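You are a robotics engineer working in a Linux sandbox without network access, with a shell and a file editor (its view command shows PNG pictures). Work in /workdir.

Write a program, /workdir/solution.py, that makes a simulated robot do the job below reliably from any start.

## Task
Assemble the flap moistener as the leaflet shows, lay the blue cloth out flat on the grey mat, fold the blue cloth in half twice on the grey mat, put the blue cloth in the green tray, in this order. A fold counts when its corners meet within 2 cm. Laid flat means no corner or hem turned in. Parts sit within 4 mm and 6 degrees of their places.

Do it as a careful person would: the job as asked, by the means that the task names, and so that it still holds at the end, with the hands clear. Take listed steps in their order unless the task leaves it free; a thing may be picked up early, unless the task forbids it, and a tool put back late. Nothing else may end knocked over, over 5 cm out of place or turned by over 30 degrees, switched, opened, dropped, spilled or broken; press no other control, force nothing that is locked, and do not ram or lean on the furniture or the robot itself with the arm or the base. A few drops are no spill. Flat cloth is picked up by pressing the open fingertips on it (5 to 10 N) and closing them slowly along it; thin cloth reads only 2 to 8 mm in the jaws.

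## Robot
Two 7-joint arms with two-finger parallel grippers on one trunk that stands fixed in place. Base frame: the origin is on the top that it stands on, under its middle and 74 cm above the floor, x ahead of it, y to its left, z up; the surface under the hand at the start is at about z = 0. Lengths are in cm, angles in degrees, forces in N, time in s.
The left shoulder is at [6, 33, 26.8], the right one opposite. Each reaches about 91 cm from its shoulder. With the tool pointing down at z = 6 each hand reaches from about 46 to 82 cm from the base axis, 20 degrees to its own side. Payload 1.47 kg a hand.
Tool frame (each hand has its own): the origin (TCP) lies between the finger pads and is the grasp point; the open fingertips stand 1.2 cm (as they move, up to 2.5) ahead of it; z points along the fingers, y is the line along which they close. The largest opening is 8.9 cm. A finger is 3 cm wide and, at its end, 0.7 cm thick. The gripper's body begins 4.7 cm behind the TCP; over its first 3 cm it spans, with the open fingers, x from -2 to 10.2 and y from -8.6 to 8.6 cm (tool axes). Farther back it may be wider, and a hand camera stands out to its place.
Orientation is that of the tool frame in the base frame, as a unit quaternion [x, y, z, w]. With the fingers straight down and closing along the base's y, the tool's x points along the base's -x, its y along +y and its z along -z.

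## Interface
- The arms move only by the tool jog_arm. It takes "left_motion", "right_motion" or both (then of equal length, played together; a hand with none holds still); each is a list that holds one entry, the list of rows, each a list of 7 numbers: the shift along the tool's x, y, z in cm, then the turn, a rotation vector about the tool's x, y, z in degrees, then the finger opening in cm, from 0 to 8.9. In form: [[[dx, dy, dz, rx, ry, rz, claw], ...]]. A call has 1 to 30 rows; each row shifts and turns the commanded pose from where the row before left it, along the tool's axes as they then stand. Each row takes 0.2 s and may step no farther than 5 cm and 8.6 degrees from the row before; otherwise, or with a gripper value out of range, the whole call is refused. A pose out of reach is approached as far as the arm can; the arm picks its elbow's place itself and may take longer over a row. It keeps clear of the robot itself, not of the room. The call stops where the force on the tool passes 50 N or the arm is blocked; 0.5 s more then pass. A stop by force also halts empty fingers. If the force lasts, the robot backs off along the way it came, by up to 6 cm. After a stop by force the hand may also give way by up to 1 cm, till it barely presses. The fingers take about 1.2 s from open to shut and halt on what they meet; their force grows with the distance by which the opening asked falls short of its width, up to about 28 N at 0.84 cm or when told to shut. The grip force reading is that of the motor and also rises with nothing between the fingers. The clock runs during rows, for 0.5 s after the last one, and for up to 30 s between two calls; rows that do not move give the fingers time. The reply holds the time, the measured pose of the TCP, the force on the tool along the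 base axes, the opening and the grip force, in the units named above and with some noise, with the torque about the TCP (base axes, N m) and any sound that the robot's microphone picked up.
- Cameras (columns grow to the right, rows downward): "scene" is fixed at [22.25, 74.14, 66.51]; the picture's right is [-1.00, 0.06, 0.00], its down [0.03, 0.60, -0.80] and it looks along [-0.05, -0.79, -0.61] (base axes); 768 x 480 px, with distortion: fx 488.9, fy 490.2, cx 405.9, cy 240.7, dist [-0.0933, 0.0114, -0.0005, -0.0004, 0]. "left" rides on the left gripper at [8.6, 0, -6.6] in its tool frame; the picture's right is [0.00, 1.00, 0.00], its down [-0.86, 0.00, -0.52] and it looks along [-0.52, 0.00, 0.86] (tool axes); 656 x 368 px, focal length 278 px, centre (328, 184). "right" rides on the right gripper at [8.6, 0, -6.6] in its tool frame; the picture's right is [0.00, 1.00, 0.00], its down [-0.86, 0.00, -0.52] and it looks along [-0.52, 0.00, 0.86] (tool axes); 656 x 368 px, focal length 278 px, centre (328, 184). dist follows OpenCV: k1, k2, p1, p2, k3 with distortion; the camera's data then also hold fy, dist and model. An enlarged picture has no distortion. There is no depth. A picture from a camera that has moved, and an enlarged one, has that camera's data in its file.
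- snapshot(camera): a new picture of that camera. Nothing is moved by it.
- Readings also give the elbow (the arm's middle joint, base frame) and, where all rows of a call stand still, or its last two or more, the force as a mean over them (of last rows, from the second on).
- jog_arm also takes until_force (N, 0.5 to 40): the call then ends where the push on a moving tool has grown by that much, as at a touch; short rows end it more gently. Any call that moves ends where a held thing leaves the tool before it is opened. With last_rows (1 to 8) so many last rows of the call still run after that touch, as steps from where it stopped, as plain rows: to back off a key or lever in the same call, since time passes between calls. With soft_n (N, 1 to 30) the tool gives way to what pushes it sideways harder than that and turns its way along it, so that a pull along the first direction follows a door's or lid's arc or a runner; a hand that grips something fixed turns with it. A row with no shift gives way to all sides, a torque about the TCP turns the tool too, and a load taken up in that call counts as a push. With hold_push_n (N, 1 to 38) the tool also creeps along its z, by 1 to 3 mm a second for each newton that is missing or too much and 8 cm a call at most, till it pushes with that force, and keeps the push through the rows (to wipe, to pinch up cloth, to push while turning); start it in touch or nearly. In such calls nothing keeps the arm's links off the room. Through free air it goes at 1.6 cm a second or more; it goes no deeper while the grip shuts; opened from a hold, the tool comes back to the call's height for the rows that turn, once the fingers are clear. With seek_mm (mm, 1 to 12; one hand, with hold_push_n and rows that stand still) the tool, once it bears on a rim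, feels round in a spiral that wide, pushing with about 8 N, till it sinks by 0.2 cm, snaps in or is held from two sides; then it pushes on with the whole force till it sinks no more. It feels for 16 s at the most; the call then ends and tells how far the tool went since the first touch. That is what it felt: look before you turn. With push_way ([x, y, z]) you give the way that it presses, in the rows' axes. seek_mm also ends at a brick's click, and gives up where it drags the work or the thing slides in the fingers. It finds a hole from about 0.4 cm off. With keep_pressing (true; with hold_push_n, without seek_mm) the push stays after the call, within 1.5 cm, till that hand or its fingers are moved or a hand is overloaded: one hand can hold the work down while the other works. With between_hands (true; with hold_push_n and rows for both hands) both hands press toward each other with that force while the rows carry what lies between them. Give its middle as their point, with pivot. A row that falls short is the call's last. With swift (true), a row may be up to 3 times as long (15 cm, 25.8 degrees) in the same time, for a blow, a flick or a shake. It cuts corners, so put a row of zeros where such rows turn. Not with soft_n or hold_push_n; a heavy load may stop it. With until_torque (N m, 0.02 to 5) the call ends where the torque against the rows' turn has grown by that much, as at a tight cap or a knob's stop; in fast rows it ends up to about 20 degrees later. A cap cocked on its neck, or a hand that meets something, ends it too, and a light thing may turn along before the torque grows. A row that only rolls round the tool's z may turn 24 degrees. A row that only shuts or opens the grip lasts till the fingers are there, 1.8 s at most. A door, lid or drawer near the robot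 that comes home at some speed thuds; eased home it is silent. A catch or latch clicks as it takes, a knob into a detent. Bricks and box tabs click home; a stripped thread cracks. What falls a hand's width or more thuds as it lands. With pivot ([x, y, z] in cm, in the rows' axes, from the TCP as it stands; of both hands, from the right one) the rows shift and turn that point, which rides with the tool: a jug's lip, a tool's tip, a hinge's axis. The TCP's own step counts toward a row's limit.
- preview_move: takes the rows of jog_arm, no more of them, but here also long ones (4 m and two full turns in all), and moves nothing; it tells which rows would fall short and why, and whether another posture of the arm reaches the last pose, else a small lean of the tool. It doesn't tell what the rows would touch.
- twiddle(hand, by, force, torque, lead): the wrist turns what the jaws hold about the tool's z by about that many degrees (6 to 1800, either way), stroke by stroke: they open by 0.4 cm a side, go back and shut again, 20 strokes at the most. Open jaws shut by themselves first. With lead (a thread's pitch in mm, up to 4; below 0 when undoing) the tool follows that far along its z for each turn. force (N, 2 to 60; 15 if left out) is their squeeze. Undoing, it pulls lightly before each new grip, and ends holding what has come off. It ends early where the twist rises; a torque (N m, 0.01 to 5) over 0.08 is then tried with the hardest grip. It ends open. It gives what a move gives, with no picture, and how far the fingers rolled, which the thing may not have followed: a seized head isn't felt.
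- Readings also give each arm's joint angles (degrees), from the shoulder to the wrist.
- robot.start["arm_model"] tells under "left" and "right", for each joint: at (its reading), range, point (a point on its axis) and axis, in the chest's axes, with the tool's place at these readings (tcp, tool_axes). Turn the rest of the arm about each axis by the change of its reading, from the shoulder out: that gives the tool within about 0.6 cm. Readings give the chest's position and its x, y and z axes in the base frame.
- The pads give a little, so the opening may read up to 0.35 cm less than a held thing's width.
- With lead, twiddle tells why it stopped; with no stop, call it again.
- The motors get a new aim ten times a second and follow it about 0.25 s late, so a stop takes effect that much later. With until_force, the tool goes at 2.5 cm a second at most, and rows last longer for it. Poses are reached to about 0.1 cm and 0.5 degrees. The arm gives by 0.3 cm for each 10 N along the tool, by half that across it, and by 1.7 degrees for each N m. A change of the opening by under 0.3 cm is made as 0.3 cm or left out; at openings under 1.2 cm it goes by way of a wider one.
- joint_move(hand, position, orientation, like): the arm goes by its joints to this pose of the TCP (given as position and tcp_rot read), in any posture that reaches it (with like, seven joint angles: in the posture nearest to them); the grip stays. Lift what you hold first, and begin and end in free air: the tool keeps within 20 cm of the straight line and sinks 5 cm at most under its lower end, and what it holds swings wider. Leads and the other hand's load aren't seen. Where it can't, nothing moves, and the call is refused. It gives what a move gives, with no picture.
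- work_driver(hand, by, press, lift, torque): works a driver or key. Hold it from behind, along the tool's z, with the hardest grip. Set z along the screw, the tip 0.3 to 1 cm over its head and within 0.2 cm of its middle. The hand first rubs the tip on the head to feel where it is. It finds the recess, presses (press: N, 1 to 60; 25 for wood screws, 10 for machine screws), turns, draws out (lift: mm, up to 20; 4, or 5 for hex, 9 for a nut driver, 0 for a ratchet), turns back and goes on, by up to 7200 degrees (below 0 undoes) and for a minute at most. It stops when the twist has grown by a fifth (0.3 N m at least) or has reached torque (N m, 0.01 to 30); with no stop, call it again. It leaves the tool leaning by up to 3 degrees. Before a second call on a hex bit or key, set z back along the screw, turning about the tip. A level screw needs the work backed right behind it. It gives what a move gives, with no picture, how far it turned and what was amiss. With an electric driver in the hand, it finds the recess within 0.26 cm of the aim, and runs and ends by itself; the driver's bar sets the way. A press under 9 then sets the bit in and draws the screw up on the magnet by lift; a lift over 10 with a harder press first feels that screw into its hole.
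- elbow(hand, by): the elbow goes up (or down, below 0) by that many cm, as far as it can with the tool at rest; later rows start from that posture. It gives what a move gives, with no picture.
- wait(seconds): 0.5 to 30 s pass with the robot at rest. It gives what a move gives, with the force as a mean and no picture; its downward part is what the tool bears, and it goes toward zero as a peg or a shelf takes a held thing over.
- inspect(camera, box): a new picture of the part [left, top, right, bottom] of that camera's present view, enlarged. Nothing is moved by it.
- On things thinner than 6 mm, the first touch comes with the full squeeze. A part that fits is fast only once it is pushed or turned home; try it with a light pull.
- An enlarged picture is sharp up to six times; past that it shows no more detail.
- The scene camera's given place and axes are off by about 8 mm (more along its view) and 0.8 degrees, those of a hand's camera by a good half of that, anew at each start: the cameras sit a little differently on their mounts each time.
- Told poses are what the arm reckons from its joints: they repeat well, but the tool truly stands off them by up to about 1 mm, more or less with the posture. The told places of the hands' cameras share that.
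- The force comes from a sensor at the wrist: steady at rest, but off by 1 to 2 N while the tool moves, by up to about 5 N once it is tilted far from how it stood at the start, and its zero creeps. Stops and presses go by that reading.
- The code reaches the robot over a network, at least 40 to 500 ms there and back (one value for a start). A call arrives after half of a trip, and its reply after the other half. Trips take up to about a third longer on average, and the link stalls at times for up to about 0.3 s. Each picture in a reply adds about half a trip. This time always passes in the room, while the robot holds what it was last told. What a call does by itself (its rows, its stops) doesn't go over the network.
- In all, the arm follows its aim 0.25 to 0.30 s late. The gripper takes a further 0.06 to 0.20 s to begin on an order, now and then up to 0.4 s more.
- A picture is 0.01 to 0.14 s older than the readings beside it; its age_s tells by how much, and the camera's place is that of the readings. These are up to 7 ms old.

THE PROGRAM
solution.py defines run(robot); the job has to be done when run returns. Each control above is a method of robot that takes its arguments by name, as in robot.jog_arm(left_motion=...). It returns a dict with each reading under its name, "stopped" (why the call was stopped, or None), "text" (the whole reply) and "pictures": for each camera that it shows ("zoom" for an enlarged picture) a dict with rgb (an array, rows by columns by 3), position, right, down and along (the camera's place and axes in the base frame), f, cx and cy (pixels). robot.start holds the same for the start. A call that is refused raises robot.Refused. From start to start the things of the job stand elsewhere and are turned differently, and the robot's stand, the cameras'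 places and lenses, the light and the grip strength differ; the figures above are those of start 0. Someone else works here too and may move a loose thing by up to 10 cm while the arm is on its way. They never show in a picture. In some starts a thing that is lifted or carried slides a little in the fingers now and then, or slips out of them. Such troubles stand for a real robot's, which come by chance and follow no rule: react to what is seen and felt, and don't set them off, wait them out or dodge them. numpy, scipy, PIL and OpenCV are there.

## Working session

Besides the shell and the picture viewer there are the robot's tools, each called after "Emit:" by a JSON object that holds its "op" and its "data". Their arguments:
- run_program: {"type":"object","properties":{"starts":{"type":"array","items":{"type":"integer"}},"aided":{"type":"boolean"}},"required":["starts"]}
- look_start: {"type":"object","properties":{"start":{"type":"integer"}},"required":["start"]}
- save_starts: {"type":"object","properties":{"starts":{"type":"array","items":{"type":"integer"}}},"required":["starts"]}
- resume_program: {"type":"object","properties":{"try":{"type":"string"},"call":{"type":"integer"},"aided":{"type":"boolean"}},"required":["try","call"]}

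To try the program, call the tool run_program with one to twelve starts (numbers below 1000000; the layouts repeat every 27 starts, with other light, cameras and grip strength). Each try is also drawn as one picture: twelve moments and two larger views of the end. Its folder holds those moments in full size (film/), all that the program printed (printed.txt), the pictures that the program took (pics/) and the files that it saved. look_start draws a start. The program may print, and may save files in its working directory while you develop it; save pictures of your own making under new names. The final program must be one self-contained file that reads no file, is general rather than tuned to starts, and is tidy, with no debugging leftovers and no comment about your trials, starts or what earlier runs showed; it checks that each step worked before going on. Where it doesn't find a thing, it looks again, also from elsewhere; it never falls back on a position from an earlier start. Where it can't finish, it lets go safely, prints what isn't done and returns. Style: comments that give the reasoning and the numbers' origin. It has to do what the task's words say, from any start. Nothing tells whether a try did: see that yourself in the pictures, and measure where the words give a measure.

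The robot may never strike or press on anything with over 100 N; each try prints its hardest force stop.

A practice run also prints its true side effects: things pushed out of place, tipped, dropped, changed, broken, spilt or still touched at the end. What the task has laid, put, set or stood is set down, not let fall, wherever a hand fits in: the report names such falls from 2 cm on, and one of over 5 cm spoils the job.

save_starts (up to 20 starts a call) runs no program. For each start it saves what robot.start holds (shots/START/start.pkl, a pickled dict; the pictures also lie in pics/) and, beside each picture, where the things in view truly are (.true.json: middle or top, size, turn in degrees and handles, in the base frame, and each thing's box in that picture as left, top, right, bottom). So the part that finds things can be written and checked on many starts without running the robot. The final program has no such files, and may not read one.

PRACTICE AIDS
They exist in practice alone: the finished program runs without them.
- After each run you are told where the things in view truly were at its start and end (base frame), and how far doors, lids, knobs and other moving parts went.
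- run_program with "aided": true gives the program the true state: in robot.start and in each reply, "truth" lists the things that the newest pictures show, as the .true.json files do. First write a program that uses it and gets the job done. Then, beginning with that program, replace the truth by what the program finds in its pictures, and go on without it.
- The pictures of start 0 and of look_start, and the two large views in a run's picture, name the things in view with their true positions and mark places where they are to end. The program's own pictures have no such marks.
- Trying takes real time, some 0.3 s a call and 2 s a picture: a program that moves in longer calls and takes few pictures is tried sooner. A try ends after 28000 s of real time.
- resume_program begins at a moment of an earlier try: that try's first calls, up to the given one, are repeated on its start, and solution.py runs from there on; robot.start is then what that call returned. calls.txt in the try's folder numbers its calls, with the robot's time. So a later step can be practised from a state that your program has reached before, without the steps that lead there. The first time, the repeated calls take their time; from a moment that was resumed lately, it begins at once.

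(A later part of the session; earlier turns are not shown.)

View /workdir/view/a.png

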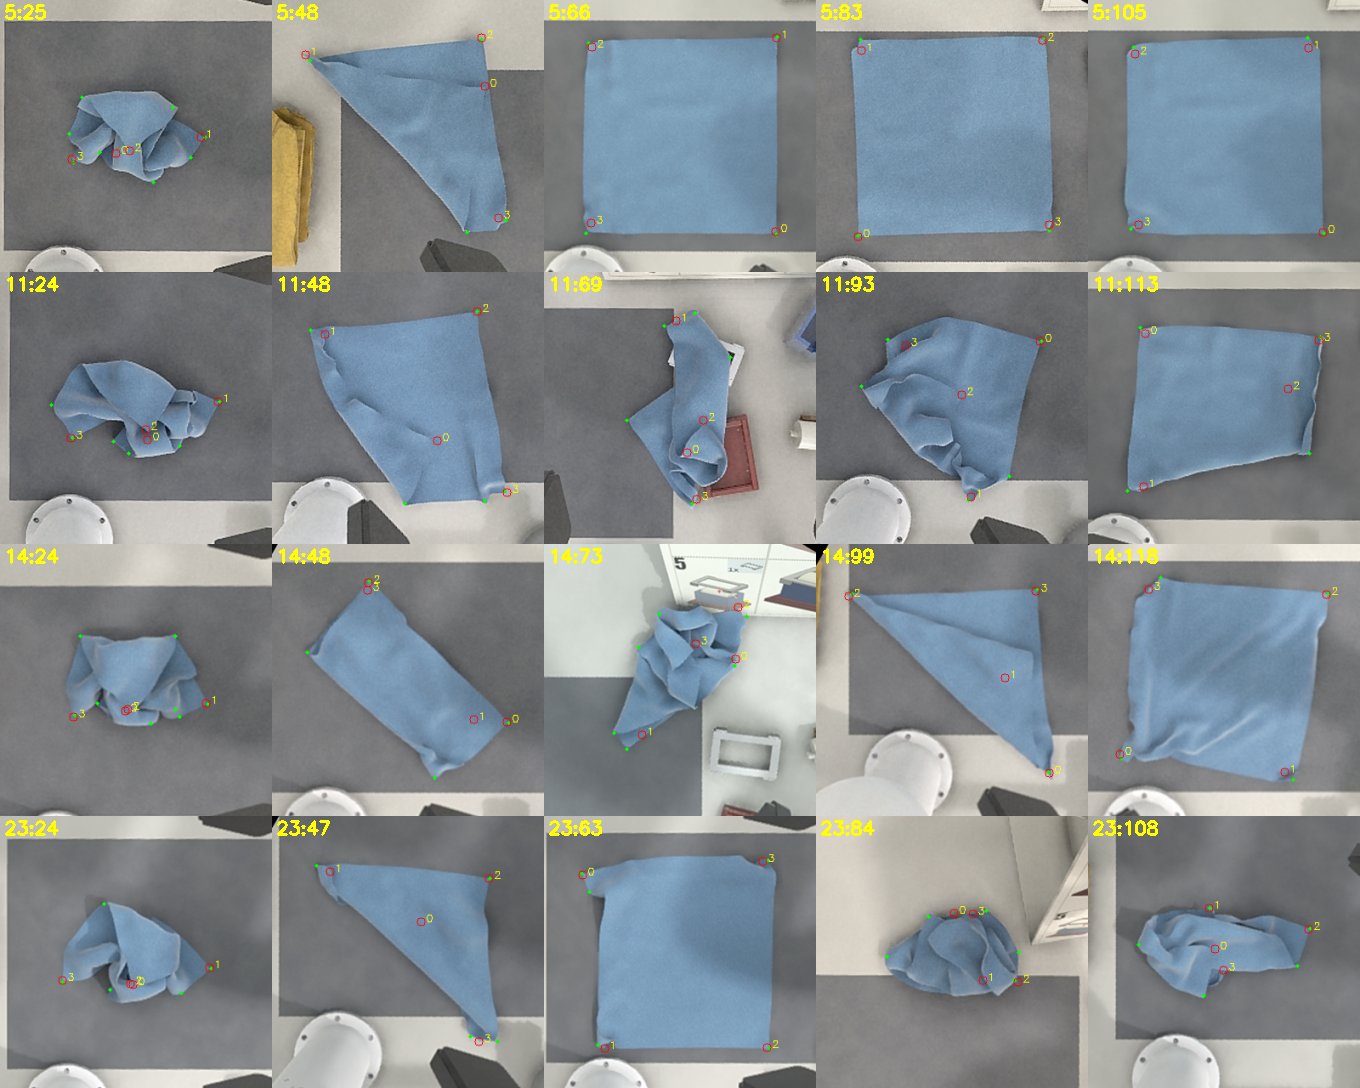

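```bash
cd /workdir; wc -l src/*.py dev/*.py
```

```text
   119 src/a_head.py
   169 src/b_arm.py
   304 src/c_robot.py
   143 src/d_camera.py
   181 src/e_room.py
   129 src/f_cloth_see.py
    75 src/g_pair.py
   351 src/h_parts.py
   411 src/i_assemble.py
   490 src/j_cloth.py
     1 dev/capdef.py
    22 dev/capfit.py
    35 dev/caps.py
    14 dev/chk.py
    10 dev/chk2.py
     7 dev/chk3.py
     4 dev/chk4.py
    32 dev/clothlog.py
     9 dev/cols.py
    71 dev/devlib.py
    38 dev/exp1.py
    16 dev/exp10.py
    11 dev/exp11.py
     9 dev/exp12.py
    66 dev/exp2.py
    29 dev/exp3.py
    59 dev/exp4.py
    78 dev/exp5.py
    61 dev/exp5lib.py
    21 dev/exp6.py
    11 dev/exp7.py
    59 dev/exp7lib.py
    11 dev/exp8.py
    37 dev/exp9.py
    33 dev/expcommon.py
    12 dev/firsts.py
    17 dev/geo.py
    10 dev/hangs.py
    18 dev/heaps.py
    16 dev/layouts.py
    88 dev/lib0.py
    15 dev/mont.py
    19 dev/outs.py
    15 dev/rect.py
     5 dev/sheet.py
    20 dev/show.py
    29 dev/t_feas.py
    14 dev/t_fit.py
    15 dev/t_ik.py
    17 dev/t_parts.py
    38 dev/t_plan.py
    19 dev/t_room.py
    11 dev/t_room2.py
     1 dev/tail.py
    38 dev/tops.py
     2 dev/which.py
  3535 total
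```

```bash
cd /workdir; cat src/a_head.py src/b_arm.py src/c_robot.py
```

```text
"""Assemble the flap moistener, lay the blue cloth flat, fold it twice and put it in the tray.

Lengths are in cm, angles in degrees and forces in N, all in the robot's base frame.
"""
import itertools

import cv2
import numpy as np
from scipy import ndimage, optimize
from scipy.spatial.transform import Rotation

UP = np.array([0.0, 0.0, 1.0])
HANDS = ("left", "right")


class Trouble(Exception):
    """A step did not go as planned; the caller looks again and tries anew, or gives up."""


# ---------------------------------------------------------------------------------------------
# Small geometry
# ---------------------------------------------------------------------------------------------

def unit(v):
    v = np.asarray(v, float)
    return v / max(np.linalg.norm(v), 1e-9)


def dist(a, b):
    return float(np.linalg.norm(np.asarray(a, float) - np.asarray(b, float)))


def wrap(angle, period=360.0):
    return (angle + period / 2) % period - period / 2


def heading(v):
    return float(np.degrees(np.arctan2(v[1], v[0])))


def way(angle):
    """The level unit vector with this heading."""
    return np.array([np.cos(np.radians(angle)), np.sin(np.radians(angle))])


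def at(xy, z):
    return np.array([xy[0], xy[1], z], float)


def turn(axis, angle):
    """The matrix of a turn about a unit axis."""
    x, y, z = axis
    k = np.array([[0, -z, y], [z, 0, -x], [-y, x, 0]])
    angle = np.radians(angle)
    return np.eye(3) + np.sin(angle) * k + (1 - np.cos(angle)) * k @ k


def rotvec(matrix):
    return Rotation.from_matrix(matrix).as_rotvec(degrees=True)


def from_rotvec(vector):
    return Rotation.from_rotvec(vector, degrees=True).as_matrix()


def hand_down(side, pitch=0.0, roll=0.0):
    """Tool axes with the fingers down and the hand's camera standing out toward heading `side`.

    A positive pitch swings the fingertips toward the camera's side, a positive roll swings
    them toward the tool's -y.
    """
    flip = np.diag([1.0, -1.0, -1.0])
    return turn(UP, side) @ flip @ turn((0, 1, 0), pitch) @ turn((1, 0, 0), roll)


def side_of(r):
    """The heading toward which the camera of a hand with these axes stands out."""
    return heading(r[:2, 0] + np.array([-r[1, 1], r[0, 1]]))


class Box:
    """An upright box that the arms keep away from."""

    def __init__(self, xy, yaw, length, width, top, bottom=0.0):
        self.centre = at(xy, (top + bottom) / 2)
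        self.axes = turn(UP, yaw)
        self.half = np.array([length, width, top - bottom]) / 2

    def distance(self, points):
        d = np.abs((points - self.centre) @ self.axes) - self.half
        return np.linalg.norm(np.maximum(d, 0), axis=1) + np.minimum(d.max(axis=1), 0)

    def corners(self):
        signs = np.array(list(itertools.product((-1, 1), repeat=3)))
        return self.centre + (signs * self.half) @ self.axes.T


class Wall:
    """The half space beyond an upright plane."""

    def __init__(self, xy, normal):
        self.xy, self.normal = np.asarray(xy, float), unit(normal)

    def distance(self, points):
        return (self.xy - points[:, :2]) @ self.normal


class Board(Box):
    """A box whose front (its own -y side) leans back from the foot: the leaflet on its stand."""

    LEAN = 29.6      # measured on the leaflet's print

    def distance(self, points):
        local = (points - self.centre) @ self.axes + self.half
        front = local[:, 2] * np.sin(np.radians(self.LEAN)) - local[:, 1] * np.cos(
            np.radians(self.LEAN))
        return np.maximum(super().distance(points), front)


# ---------------------------------------------------------------------------------------------
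# The arms: kinematics, clearance and paths
# ---------------------------------------------------------------------------------------------

FULL_OPEN = 8.9
CAMERA_AT = np.array([8.6, 0.0, -6.6])     # the hand's camera in tool axes, from the data sheet
CAMERA_LEAN = 31.2                         # it looks this far across the tool's z

# Capsules (link, from, to, radius) round the right arm stretched upward, from the foot of its
# first axis, fitted to its outline in the scene camera. The left arm is its mirror image.
LINK_SHAPES = [
    (0, (0, 0, 2), (0, 0, 16), 5.4), (1, (0, 0, 16), (0, 0, 27), 5.0),
    (2, (0, 0, 27), (0, 6.5, 27), 4.8), (2, (0, 6.5, 27), (0, 6.5, 37), 4.6),
    (2, (0, 6.5, 37), (0, 0, 41), 4.6), (3, (0, 0, 41), (0, 0, 50), 4.6),
    (3, (0, 0, 50), (5, 0, 56), 4.6), (4, (5, 0, 56), (5, -8, 56), 4.6),
    (4, (5, -8, 56), (-2.5, -7, 65), 4.4), (4, (-2.5, -7, 65), (-2.5, 0, 68), 4.4),
    (5, (-2.5, 0, 68), (-2.5, 0, 76), 4.2), (5, (-2.5, 0, 76), (-2.5, -6, 84), 3.2),
    (5, (-2.5, -6, 84), (-2.5, -6, 90), 3.4), (6, (-2.5, -2, 90), (-2.5, 2, 90), 4.2),
    (6, (-2.5, 0, 90), (-10, 0, 90), 4.2), (6, (-10, 0, 90), (-10, 0, 101), 4.2)]
# The camera mast between the arms: its foot, its bracket and its pole, measured likewise.
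MAST_SHAPES = [((0, 0, 0), (0, 0, 6), 6.0), ((-8, 0, 11.5), (3.5, 0, 11.5), 3.8),
               ((-1, 0, 14), (-18, 0, 80), 2.6)]


def beads(a, b, radius):
    """A capsule as a row of spheres (x, y, z, radius)."""
    count = int(np.ceil(dist(a, b) / radius)) + 1
    return np.c_[np.linspace(a, b, count), np.full(count, radius)]


def gap(a, b):
    """The least distance between two sets of spheres."""
    d = np.linalg.norm(a[:, None, :3] - b[None, :, :3], axis=2)
    return float((d - a[:, None, 3] - b[None, :, 3]).min())


MAST = np.vstack([beads(*shape) for shape in MAST_SHAPES])


def tip_lead(opening):
    """How far the fingertips stand ahead of the TCP.

    The fingers ride on 5.5 cm links: 1.2 cm when open, 2.5 cm at most, as touching the top
    confirms.
    """
    return 5.5 * np.sqrt(1 - ((opening - 1.807) / 11) ** 2) - 3.004


def hand_shape(opening):
    """Spheres round the gripper in tool axes: the fingers, and the rest with the camera.

    Measured with the other hand's camera: a pad is 4 cm long, a backing doubles its thickness
    from 0.9 cm behind the tip on, and then the links bow outward.
    """
    tip, half = tip_lead(opening), opening / 2
    fingers = [(x, s * (half + 0.36), tip - back, 0.38) for s in (-1, 1)
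               for x in (-1.15, 0, 1.15) for back in (0.38, 2.0, 3.6)]
    fingers += [(0, s * (half + 0.7), tip - back, 0.75) for s in (-1, 1) for back in (1.5, 3.0)]
    rest = [(0, s * y, z, r) for s in (-1, 1) for y, z, r in (
        (half + 1.0, tip - 5.0, 1.1), (half + 2.7, tip - 6.2, 1.0),
        (4.1 + 0.38 * opening, -4.4 - 0.28 * opening, 1.2), (3, -6.9, 2.4), (2, -9.5, 3.8))]
    rest += [(0, 0, -6.9, 2.4), (0, 0, -13, 4.0), (-4.5, 0, -10, 2.6), (8.4, 0, -6.9, 2.2),
             (5.5, 0, -9.5, 1.6)]
    return np.array(fingers), np.array(rest)


def finger_outlines(opening):
    """The corners of the pads, backings and links of both fingers, in tool axes."""
    tip, half = tip_lead(opening), opening / 2
    pieces = ((1.6, ((-0.1, -0.1), (0.85, -0.1), (-0.1, 4.2), (0.85, 4.2))),
              (0.95, ((0.5, 0.8), (1.55, 0.8), (0.5, 4.2), (1.55, 4.2))),
              (1.6, ((0.1, 3.9), (2.0, 3.9), (4.8, 6.3), (-1.0, 6.3))))
    return [np.array([(x, side * (half + out), tip - back) for x in (-width, width)
                      for out, back in profile]) for side in (-1, 1) for width, profile in pieces]


class Arm:
    """One arm's model and its present state."""

    def __init__(self, name, start):
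        self.name = name
        model, chest = start["arm_model"][name], np.array(start["chest position"])
        self.limits = np.array(model["range"])
        # Refer the told model to the posture with all joints at zero.
        self.points = np.array(model["point"]) + chest
        self.axes = np.array([unit(a) for a in model["axis"]])
        self.tcp = np.array(model["tcp"]) + chest
        self.tool = Rotation.from_matrix(np.array(model["tool_axes"]).T).as_matrix()
        self.tcp, self.tool, self.points, self.axes, _ = self.chain(-np.array(model["at"]))
        self.base = self.points[0, :2]
        self.mirror = np.sign(self.axes[0, 2])
        foot, flip = at(self.base, 0), np.array([1, self.mirror, 1])
        shapes = [(link, beads(foot + flip * a, foot + flip * b, r))
                  for link, a, b, r in LINK_SHAPES]
        self.link_of = np.concatenate([np.full(len(s), link) for link, s in shapes])
        self.shape = np.vstack([s for _, s in shapes])
        self.mount = np.zeros(6)
        self.busy = False
        self.read(start)
        self.aim_p, self.aim_r, self.claw = self.p, self.r, FULL_OPEN
        picture = start["pictures"][name]
        self.focal, self.frame = picture["f"], np.array(np.shape(picture["rgb"])[1::-1])

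    def read(self, reply):
        name = self.name
        self.p = np.array(reply[name + "_position"])
        self.r = Rotation.from_quat(reply[name + "_tcp_rot"]).as_matrix()
        self.q = np.array(reply[name + "_joint angles"])
        self.force = np.array(reply[name + "_wrist_force"])
        self.opening = reply[name + "_opening"]

    def tips(self):
        return self.p + self.r[:, 2] * tip_lead(self.opening)

    def frame_round(self, points):
        """The box of the camera's picture, in its own proportions, that holds these points."""
        local = ((points - self.p) @ self.r - CAMERA_AT) @ turn((0, 1, 0), -CAMERA_LEAN)
        pixels = np.c_[local[:, 1], -local[:, 0]] / local[:, 2:] * self.focal + self.frame / 2
        low, high = np.clip(pixels.min(axis=0) - 12, 0, None), pixels.max(axis=0) + 12
        size = self.frame * np.clip(((high - low) / self.frame).max(), 0.4, 1)
        corner = np.clip((low + high - size) / 2, 0, self.frame - size)
        return [int(v) for v in (*corner, *(corner + size))]

    def chain(self, q):
        """The tool's pose, the joints' points and axes, and each link's motion from zero."""
        r, t, points, axes, links = np.eye(3), np.zeros(3), [], [], []
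        for point, axis, angle in zip(self.points, self.axes, q):
            links.append((r, t))
            points.append(r @ point + t)
            axes.append(r @ axis)
            r = r @ turn(axis, angle)
            t = points[-1] - r @ point
        return r @ self.tcp + t, r @ self.tool, np.array(points), np.array(axes), links

    def follow(self, p, r, q):
        """Joint angles near q for this pose, with joint 3 (the elbow's swing) kept; or None."""
        q, free = np.array(q, float), [0, 1, 3, 4, 5, 6]
        for _ in range(40):
            now_p, now_r, points, axes, _ = self.chain(q)
            miss = np.r_[(p - now_p) / 30, np.radians(rotvec(r @ now_r.T))]
            if np.abs(miss).max() < 2e-3:
                inside = (q > self.limits[:, 0] + 3) & (q < self.limits[:, 1] - 1.5)
                return q if inside.all() else None
            jac = np.r_[np.cross(axes, now_p - points).T / 30, axes.T][:, free]
            step = jac.T @ np.linalg.solve(jac @ jac.T + 1e-3 * np.eye(6), miss)
            q[free] += np.degrees(step * min(1, 0.5 / np.abs(step).max()))
        return None

    def posture(self, p, r, swing=0.0):
        """The elbow-up posture for this pose, or None. Joint 7 is 0 with the camera outward."""
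        wrist = p - 24.7 * r[:, 2]
        outward = heading(wrist[:2] - self.base)
        q = [self.mirror * outward - swing, 0, swing, 110, 0, 70,
             np.clip(self.mirror * wrap(outward - side_of(r)), -165, 165)]
        return self.follow(np.asarray(p, float), r, q)

    def spheres(self, q, opening):
        """The links, the gripper's body and the fingers as spheres in the base frame."""
        p, r, _, _, links = self.chain(q)
        arm = self.shape.copy()
        for index, (link_r, link_t) in enumerate(links):
            own = self.link_of == index
            arm[own, :3] = arm[own, :3] @ link_r.T + link_t
        fingers, body = hand_shape(opening)
        for part in (fingers, body):
            part[:, :3] = part[:, :3] @ r.T + p
        return arm, body, fingers


class Rig:
    """Both arms, with what is known of the things round them."""

    def __init__(self, robot):
        self.robot = robot
        self.arms = {name: Arm(name, robot.start) for name in HANDS}
        self.obstacles = {}

    def other(self, arm):
        return self.arms["left" if arm.name == "right" else "right"]

    # ---- clearance ----

    def clearance(self, arm, q, opening, skip=(), other=None, load=None):
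        """The least gap of the arm in posture q to the room, the mast, itself and `other`.

        `other` holds the other arm's spheres and `load` those of a held thing, in tool axes.
        Gaps to the robot count 1 cm less, as its own guard keeps about that margin.
        """
        if q is None:
            return -99.0
        links, body, fingers = arm.spheres(q, opening)
        hand = np.vstack([body, fingers])
        if load is not None:
            p, r = arm.chain(q)[:2]
            hand = np.vstack([hand, np.c_[load[:, :3] @ r.T + p, load[:, 3]]])
        moving = np.vstack([links[arm.link_of >= 2], hand])
        least = min(gap(moving, MAST), gap(hand, links[arm.link_of <= 3]),
                    gap(links[arm.link_of == 6], links[arm.link_of <= 2]) + 1.0) - 1.0
        if other is not None:
            least = min(least, gap(moving, other) - 1.0)
        least = min(least, float((body[:, 2] - body[:, 3]).min()) + 1.0)
        for name, thing in self.obstacles.items():
            if name not in skip:
                least = min(least, float((thing.distance(moving[:, :3]) - moving[:, 3]).min()))
        return least

    def bulk(self, arm, q=None, opening=None):
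        """All of an arm's spheres, as it stands or in posture q, for the other arm to keep off.

        The guard stops an arm about 2 cm sooner before the other's base and shoulder.
        """
        links, body, fingers = arm.spheres(arm.q if q is None else q,
                                           arm.claw if opening is None else opening)
        links[arm.link_of <= 2, 3] += 2.0
        return np.vstack([links, body, fingers])

    def trunk(self, arm):
        """The part of bulk() that stays where it is in any posture."""
        return arm.shape[arm.link_of <= 1] + (0, 0, 0, 2.0)

    def best_posture(self, arm, p, r, opening, skip=(), other=None, enough=2.5):
        """(clearance, posture) for a pose; the elbow swings aside only where that gains room."""
        best = (-99.0, None)
        for swing in (0, 30, -30, 55, -55):
            q = arm.posture(p, r, swing)
            room = self.clearance(arm, q, opening, skip, other)
            room = min(room, enough) - abs(swing) / 40 if swing else room
            if room > best[0]:
                best = (room, q)
            if best[0] >= enough - abs(swing) / 40 or (q is None and dist(p[:2], arm.base) > 30):
                break
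        return best

    # ---- calls ----

    def take(self, reply):
        for arm in self.arms.values():
            arm.read(reply)
        return reply

    def jog(self, paths, **options):
        """Lead one or both hands through {arm: [(position, axes, opening), ...]}.

        Returns why the robot stopped, or None; raises Trouble where an arm fell short.
        """
        count = max(len(path) for path in paths.values())
        for first in range(0, count, 30):
            motions = {}
            for arm, path in paths.items():
                rows = []
                for index in range(first, min(first + 30, count)):
                    p, r, claw = path[min(index, len(path) - 1)]
                    rows.append([*(arm.aim_r.T @ (p - arm.aim_p)).tolist(),
                                 *rotvec(arm.aim_r.T @ r).tolist(), float(claw)])
                    arm.aim_p, arm.aim_r, arm.claw = p, r, claw
                motions[arm.name + "_motion"] = [rows]
            reply = self.take(self.robot.jog_arm(**motions, **options))
            short = "out of reach" in reply["text"]
            for arm in paths:
                astray = dist(arm.aim_p, arm.p) > 0.7
                if short or astray or reply["stopped"] or "hold_push_n" in options:
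                    arm.aim_p, arm.aim_r = arm.p, arm.r
            if reply["stopped"]:
                return reply["stopped"]
            if short and any(dist(arm.p, path[min(first + 29, len(path) - 1)][0]) > 0.7
                             for arm, path in paths.items()):
                raise Trouble("an arm cannot reach its aim")
        return None

    @staticmethod
    def line(start, end, step=4.0, count=None):
        """Poses along the straight way between two (position, axes, opening)."""
        (p0, r0, c0), (p1, r1, c1) = start, end
        swing = rotvec(r0.T @ r1)
        count = count or int(max(1, np.ceil(dist(p0, p1) / step),
                                 np.ceil(np.linalg.norm(swing) / 8.0)))
        return [(p0 + (np.asarray(p1) - p0) * s, r0 @ from_rotvec(swing * s), c0 + (c1 - c0) * s)
                for s in np.arange(1, count + 1) / count]

    def move(self, arm, p=None, r=None, claw=None, step=4.0, **options):
        """Go straight to a pose; what is left out stays as it is."""
        claw = arm.claw if claw is None else claw
        end = (arm.aim_p if p is None else np.asarray(p, float),
               arm.aim_r if r is None else r, claw)
        return self.jog({arm: self.line((arm.aim_p, arm.aim_r, claw), end, step)}, **options)

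    def move_both(self, stations, step=3.0, **options):
        """Lead hands in step through stations, each {arm: (position, axes, opening)}."""
        now = {arm: (arm.aim_p, arm.aim_r, arm.claw) for arm in stations[0]}
        paths = {arm: [] for arm in now}
        for station in stations:
            count = max(len(self.line(now[arm], station[arm], step)) for arm in now)
            for arm in now:
                paths[arm] += self.line(now[arm], station[arm], count=count)
            now = station
        return self.jog(paths, **options)

    def settle(self, arm, p, r, within=0.03):
        """Trim the pose until the joints report it: a plain move may end 1 mm and 0.5 deg off."""
        for _ in range(3):
            if dist(arm.p, p) < within and np.linalg.norm(rotvec(arm.r.T @ r)) < 0.3:
                break
            arm.aim_p, arm.aim_r = arm.p, arm.r
            self.move(arm, p, r)

    def repose(self, arm, q):
        """Bring the arm into posture q by its joints."""
        p, r = arm.chain(q)[:2]
        try:
            self.take(self.robot.joint_move(
                hand=arm.name, position=p.tolist(), like=q.tolist(),
                orientation=Rotation.from_matrix(r).as_quat().tolist()))
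        except self.robot.Refused as refusal:
            raise Trouble(f"the {arm.name} arm cannot change its posture: {refusal}") from None
        arm.aim_p, arm.aim_r = (p, r) if dist(p, arm.p) < 0.5 else (arm.p, arm.r)

    # ---- ways through the room ----

    def sweep(self, arm, q0, q1):
        """Postures from q0 to q1, so close together that each is one row from the last."""
        count = 1
        while True:
            qs = np.linspace(q0, q1, count + 1)
            poses = [arm.chain(q)[:2] for q in qs]
            worst = max(max(dist(a[0], b[0]) / 4.2, np.linalg.norm(rotvec(a[1].T @ b[1])) / 7.8)
                        for a, b in zip(poses, poses[1:]))
            if worst <= 1:
                return list(qs[1:])
            count = max(count + 1, int(count * worst))

    def climb(self, arm, q, height):
        """Postures that take the tool straight up from q to this height, or None."""
        p, r = arm.chain(q)[:2]
        qs = [q]
        if height > p[2] + 0.2:
            for z in np.linspace(p[2], height, int(np.ceil((height - p[2]) / 4)) + 1)[1:]:
                qs.append(arm.follow(at(p, z), r, qs[-1]))
                if qs[-1] is None:
                    return None
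        return qs

    def route(self, arm, goal, opening, other, skip=(), load=None):
        """Postures of the lowest safe way, up, across by the joints and down; or None."""
        def room(q):
            return self.clearance(arm, q, opening, skip, other, load)

        start = arm.follow(arm.aim_p, arm.aim_r, arm.q)
        start = arm.q if start is None else start
        # Close to its ends the way may be as tight as they are.
        at_start, at_goal = min(room(start) - 0.5, 2.0), min(room(goal) - 0.5, 2.0)
        low = min(arm.p[2], arm.chain(goal)[0][2])
        best = (-1.5, None)
        for height in [low] + [h for h in (7, 9, 11, 14, 18, 24, 31, 38, 45) if h > low + 1]:
            rise, fall = self.climb(arm, start, height), self.climb(arm, goal, height)
            if rise is None or fall is None:
                continue
            upright = min(min(map(room, rise)) - at_start, min(map(room, fall)) - at_goal)
            for across in self.crossings(arm, rise[-1], fall[-1]):
                if min(arm.chain(q)[0][2] for q in across) < min(height - 1.0, 14):
                    continue
                spare = min(upright, min(map(room, across)) - max(min(at_start, at_goal), 1.0))
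                if spare > best[0]:
                    best = (spare, rise[1:] + across + fall[-2::-1])
                if spare >= 0:
                    return best[1]
        return best[1]

    def crossings(self, arm, q0, q1):
        """Ways between two postures: direct, then bowed outward round the mast or the base."""
        middle = (q0 + q1) / 2
        p, r = arm.chain(middle)[:2]
        p[2] = max(p[2], min(arm.chain(q)[0][2] for q in (q0, q1)))
        out = at(unit(p[:2] - arm.base), 0)
        for shift in (0 * out, 6 * out, -6 * out, 12 * out, np.array([12.0, 0, 0])):
            via = arm.follow(p + shift, r, middle)
            if via is not None:
                yield self.sweep(arm, q0, via) + self.sweep(arm, via, q1)

    def fixed_bulk(self, arm):
        """The spheres of an arm that others must go round: an idle arm makes way but its base."""
        return self.bulk(arm) if arm.busy else self.trunk(arm)

    def make_way(self, arm, spheres):
        """Swing an idle arm aside, unless it is well clear of these spheres already."""
        def moving(q):
            return self.bulk(arm, q)[np.count_nonzero(arm.link_of <= 2):]

        if arm.busy or gap(moving(arm.q), spheres) > 8:
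            return
        other, parks = self.bulk(self.other(arm)), []
        for bearing, radius in itertools.product(range(-135, 136, 15), (30, 40)):
            pose = at(arm.base + radius * way(bearing), 36), hand_down(bearing)
            q = arm.posture(*pose)
            if self.clearance(arm, q, FULL_OPEN, (), other) > 3:
                aside = min(gap(moving(q), spheres), 12)
                parks.append((aside - np.abs(q - arm.q)[:4].max() / 25, q, pose))
        for _, q, pose in sorted(parks, key=lambda park: -park[0])[:6]:
            postures = self.route(arm, q, arm.opening, other)
            if postures is not None:
                return self.drive(arm, postures, (*pose, arm.claw))
        raise Trouble(f"the {arm.name} arm cannot make way")

    def travel(self, arm, p, r, claw=None, skip=(), load=None, also_clear=None):
        """Take the hand to a pose anywhere, round the known obstacles and the other arm."""
        claw = arm.claw if claw is None else claw
        p, widest, other = np.asarray(p, float), max(claw, arm.opening), self.other(arm)
        goal = self.best_posture(arm, p, r, claw, skip, self.fixed_bulk(other))[1]
        postures = None if goal is None else self.route(
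            arm, goal, widest, self.fixed_bulk(other), skip, load)
        if postures is not None and not other.busy:
            swept = [self.bulk(arm, q, widest) for q in postures[::-2]]
            self.make_way(other, np.vstack(swept + ([] if also_clear is None else [also_clear])))
            postures = self.route(arm, goal, widest, self.bulk(other), skip, load)
        if postures is None:
            raise Trouble(f"the {arm.name} arm has no free way to {np.round(p)}")
        self.drive(arm, postures, (p, r, claw))

    def drive(self, arm, postures, end):
        path = [(*arm.chain(q)[:2], end[2]) for q in postures[:-1]] + [end]
        path = [pose for a, b in zip([(arm.aim_p, arm.aim_r, end[2])] + path, path)
                for pose in self.line(a, b, 4.8)]
        stopped = self.jog({arm: path})
        if stopped:
            raise Trouble(stopped)
        # The robot picks the elbow's place itself; bring it back where it has wandered.
        if abs(arm.q[2] - postures[-1][2]) > 28 and arm.p[2] > 12 and not arm.busy:
            try:
                self.repose(arm, postures[-1])
            except Trouble:
                pass

    # ---- looking ----

    def look(self, arm, points=None):
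        """A view from this hand's camera; enlarged to these points, if any are given."""
        if points is None:
            picture = self.robot.snapshot(camera=arm.name)["pictures"][arm.name]
        else:
            box = arm.frame_round(points)
            picture = self.robot.inspect(camera=arm.name, box=box)["pictures"]["zoom"]
        own, other = arm.spheres(arm.q, arm.opening)[0][arm.link_of <= 4], self.other(arm)
        view = View(picture, arm, np.vstack([MAST, own, *other.spheres(other.q, other.opening)]))
        if "leaflet" in self.obstacles:
            hide_leaflet(view, self.obstacles["leaflet"])
        return view

    def look_down(self, points, distance, enlarge=False, not_from=None):
        """Take an idle hand to where its camera shows these points well, and return its view."""
        middle, options = np.mean(points, axis=0), []
        for arm in [arm for arm in self.arms.values() if not arm.busy]:
            other = self.fixed_bulk(self.other(arm))
            for side, tilt in itertools.product(range(0, 360, 30), (5, 18, 31)):
                r = hand_down(side, CAMERA_LEAN - tilt)
                eye = middle - distance * (r @ turn((0, 1, 0), -CAMERA_LEAN))[:, 2]
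                p = eye - r @ CAMERA_AT
                q = arm.posture(p, r)
                room = self.clearance(arm, q, FULL_OPEN, (), other)
                if room < 1.5 or (not_from is not None and dist(eye, not_from) < distance / 4):
                    continue
                sight = np.vstack([beads(eye + (x - eye) * 0.3, x + UP * 2, 1.5) for x in points])
                robot = np.vstack([MAST, other, self.bulk(arm, q)[:np.sum(arm.link_of <= 4)]])
                score = (min(room, 3) + min(gap(sight, robot), 0) - tilt / 20
                         - np.abs(q - arm.q).max() / 80 - max(abs(q[6]) - 110, 0) / 30)
                options.append((score, arm, p, r, sight))
        for _, arm, p, r, sight in sorted(options, key=lambda option: -option[0])[:4]:
            try:
                self.travel(arm, p, r, FULL_OPEN, also_clear=sight)
                return self.look(arm, points if enlarge else None)
            except Trouble:
                continue
        raise Trouble(f"no hand gets a view of {np.round(middle)}")
```

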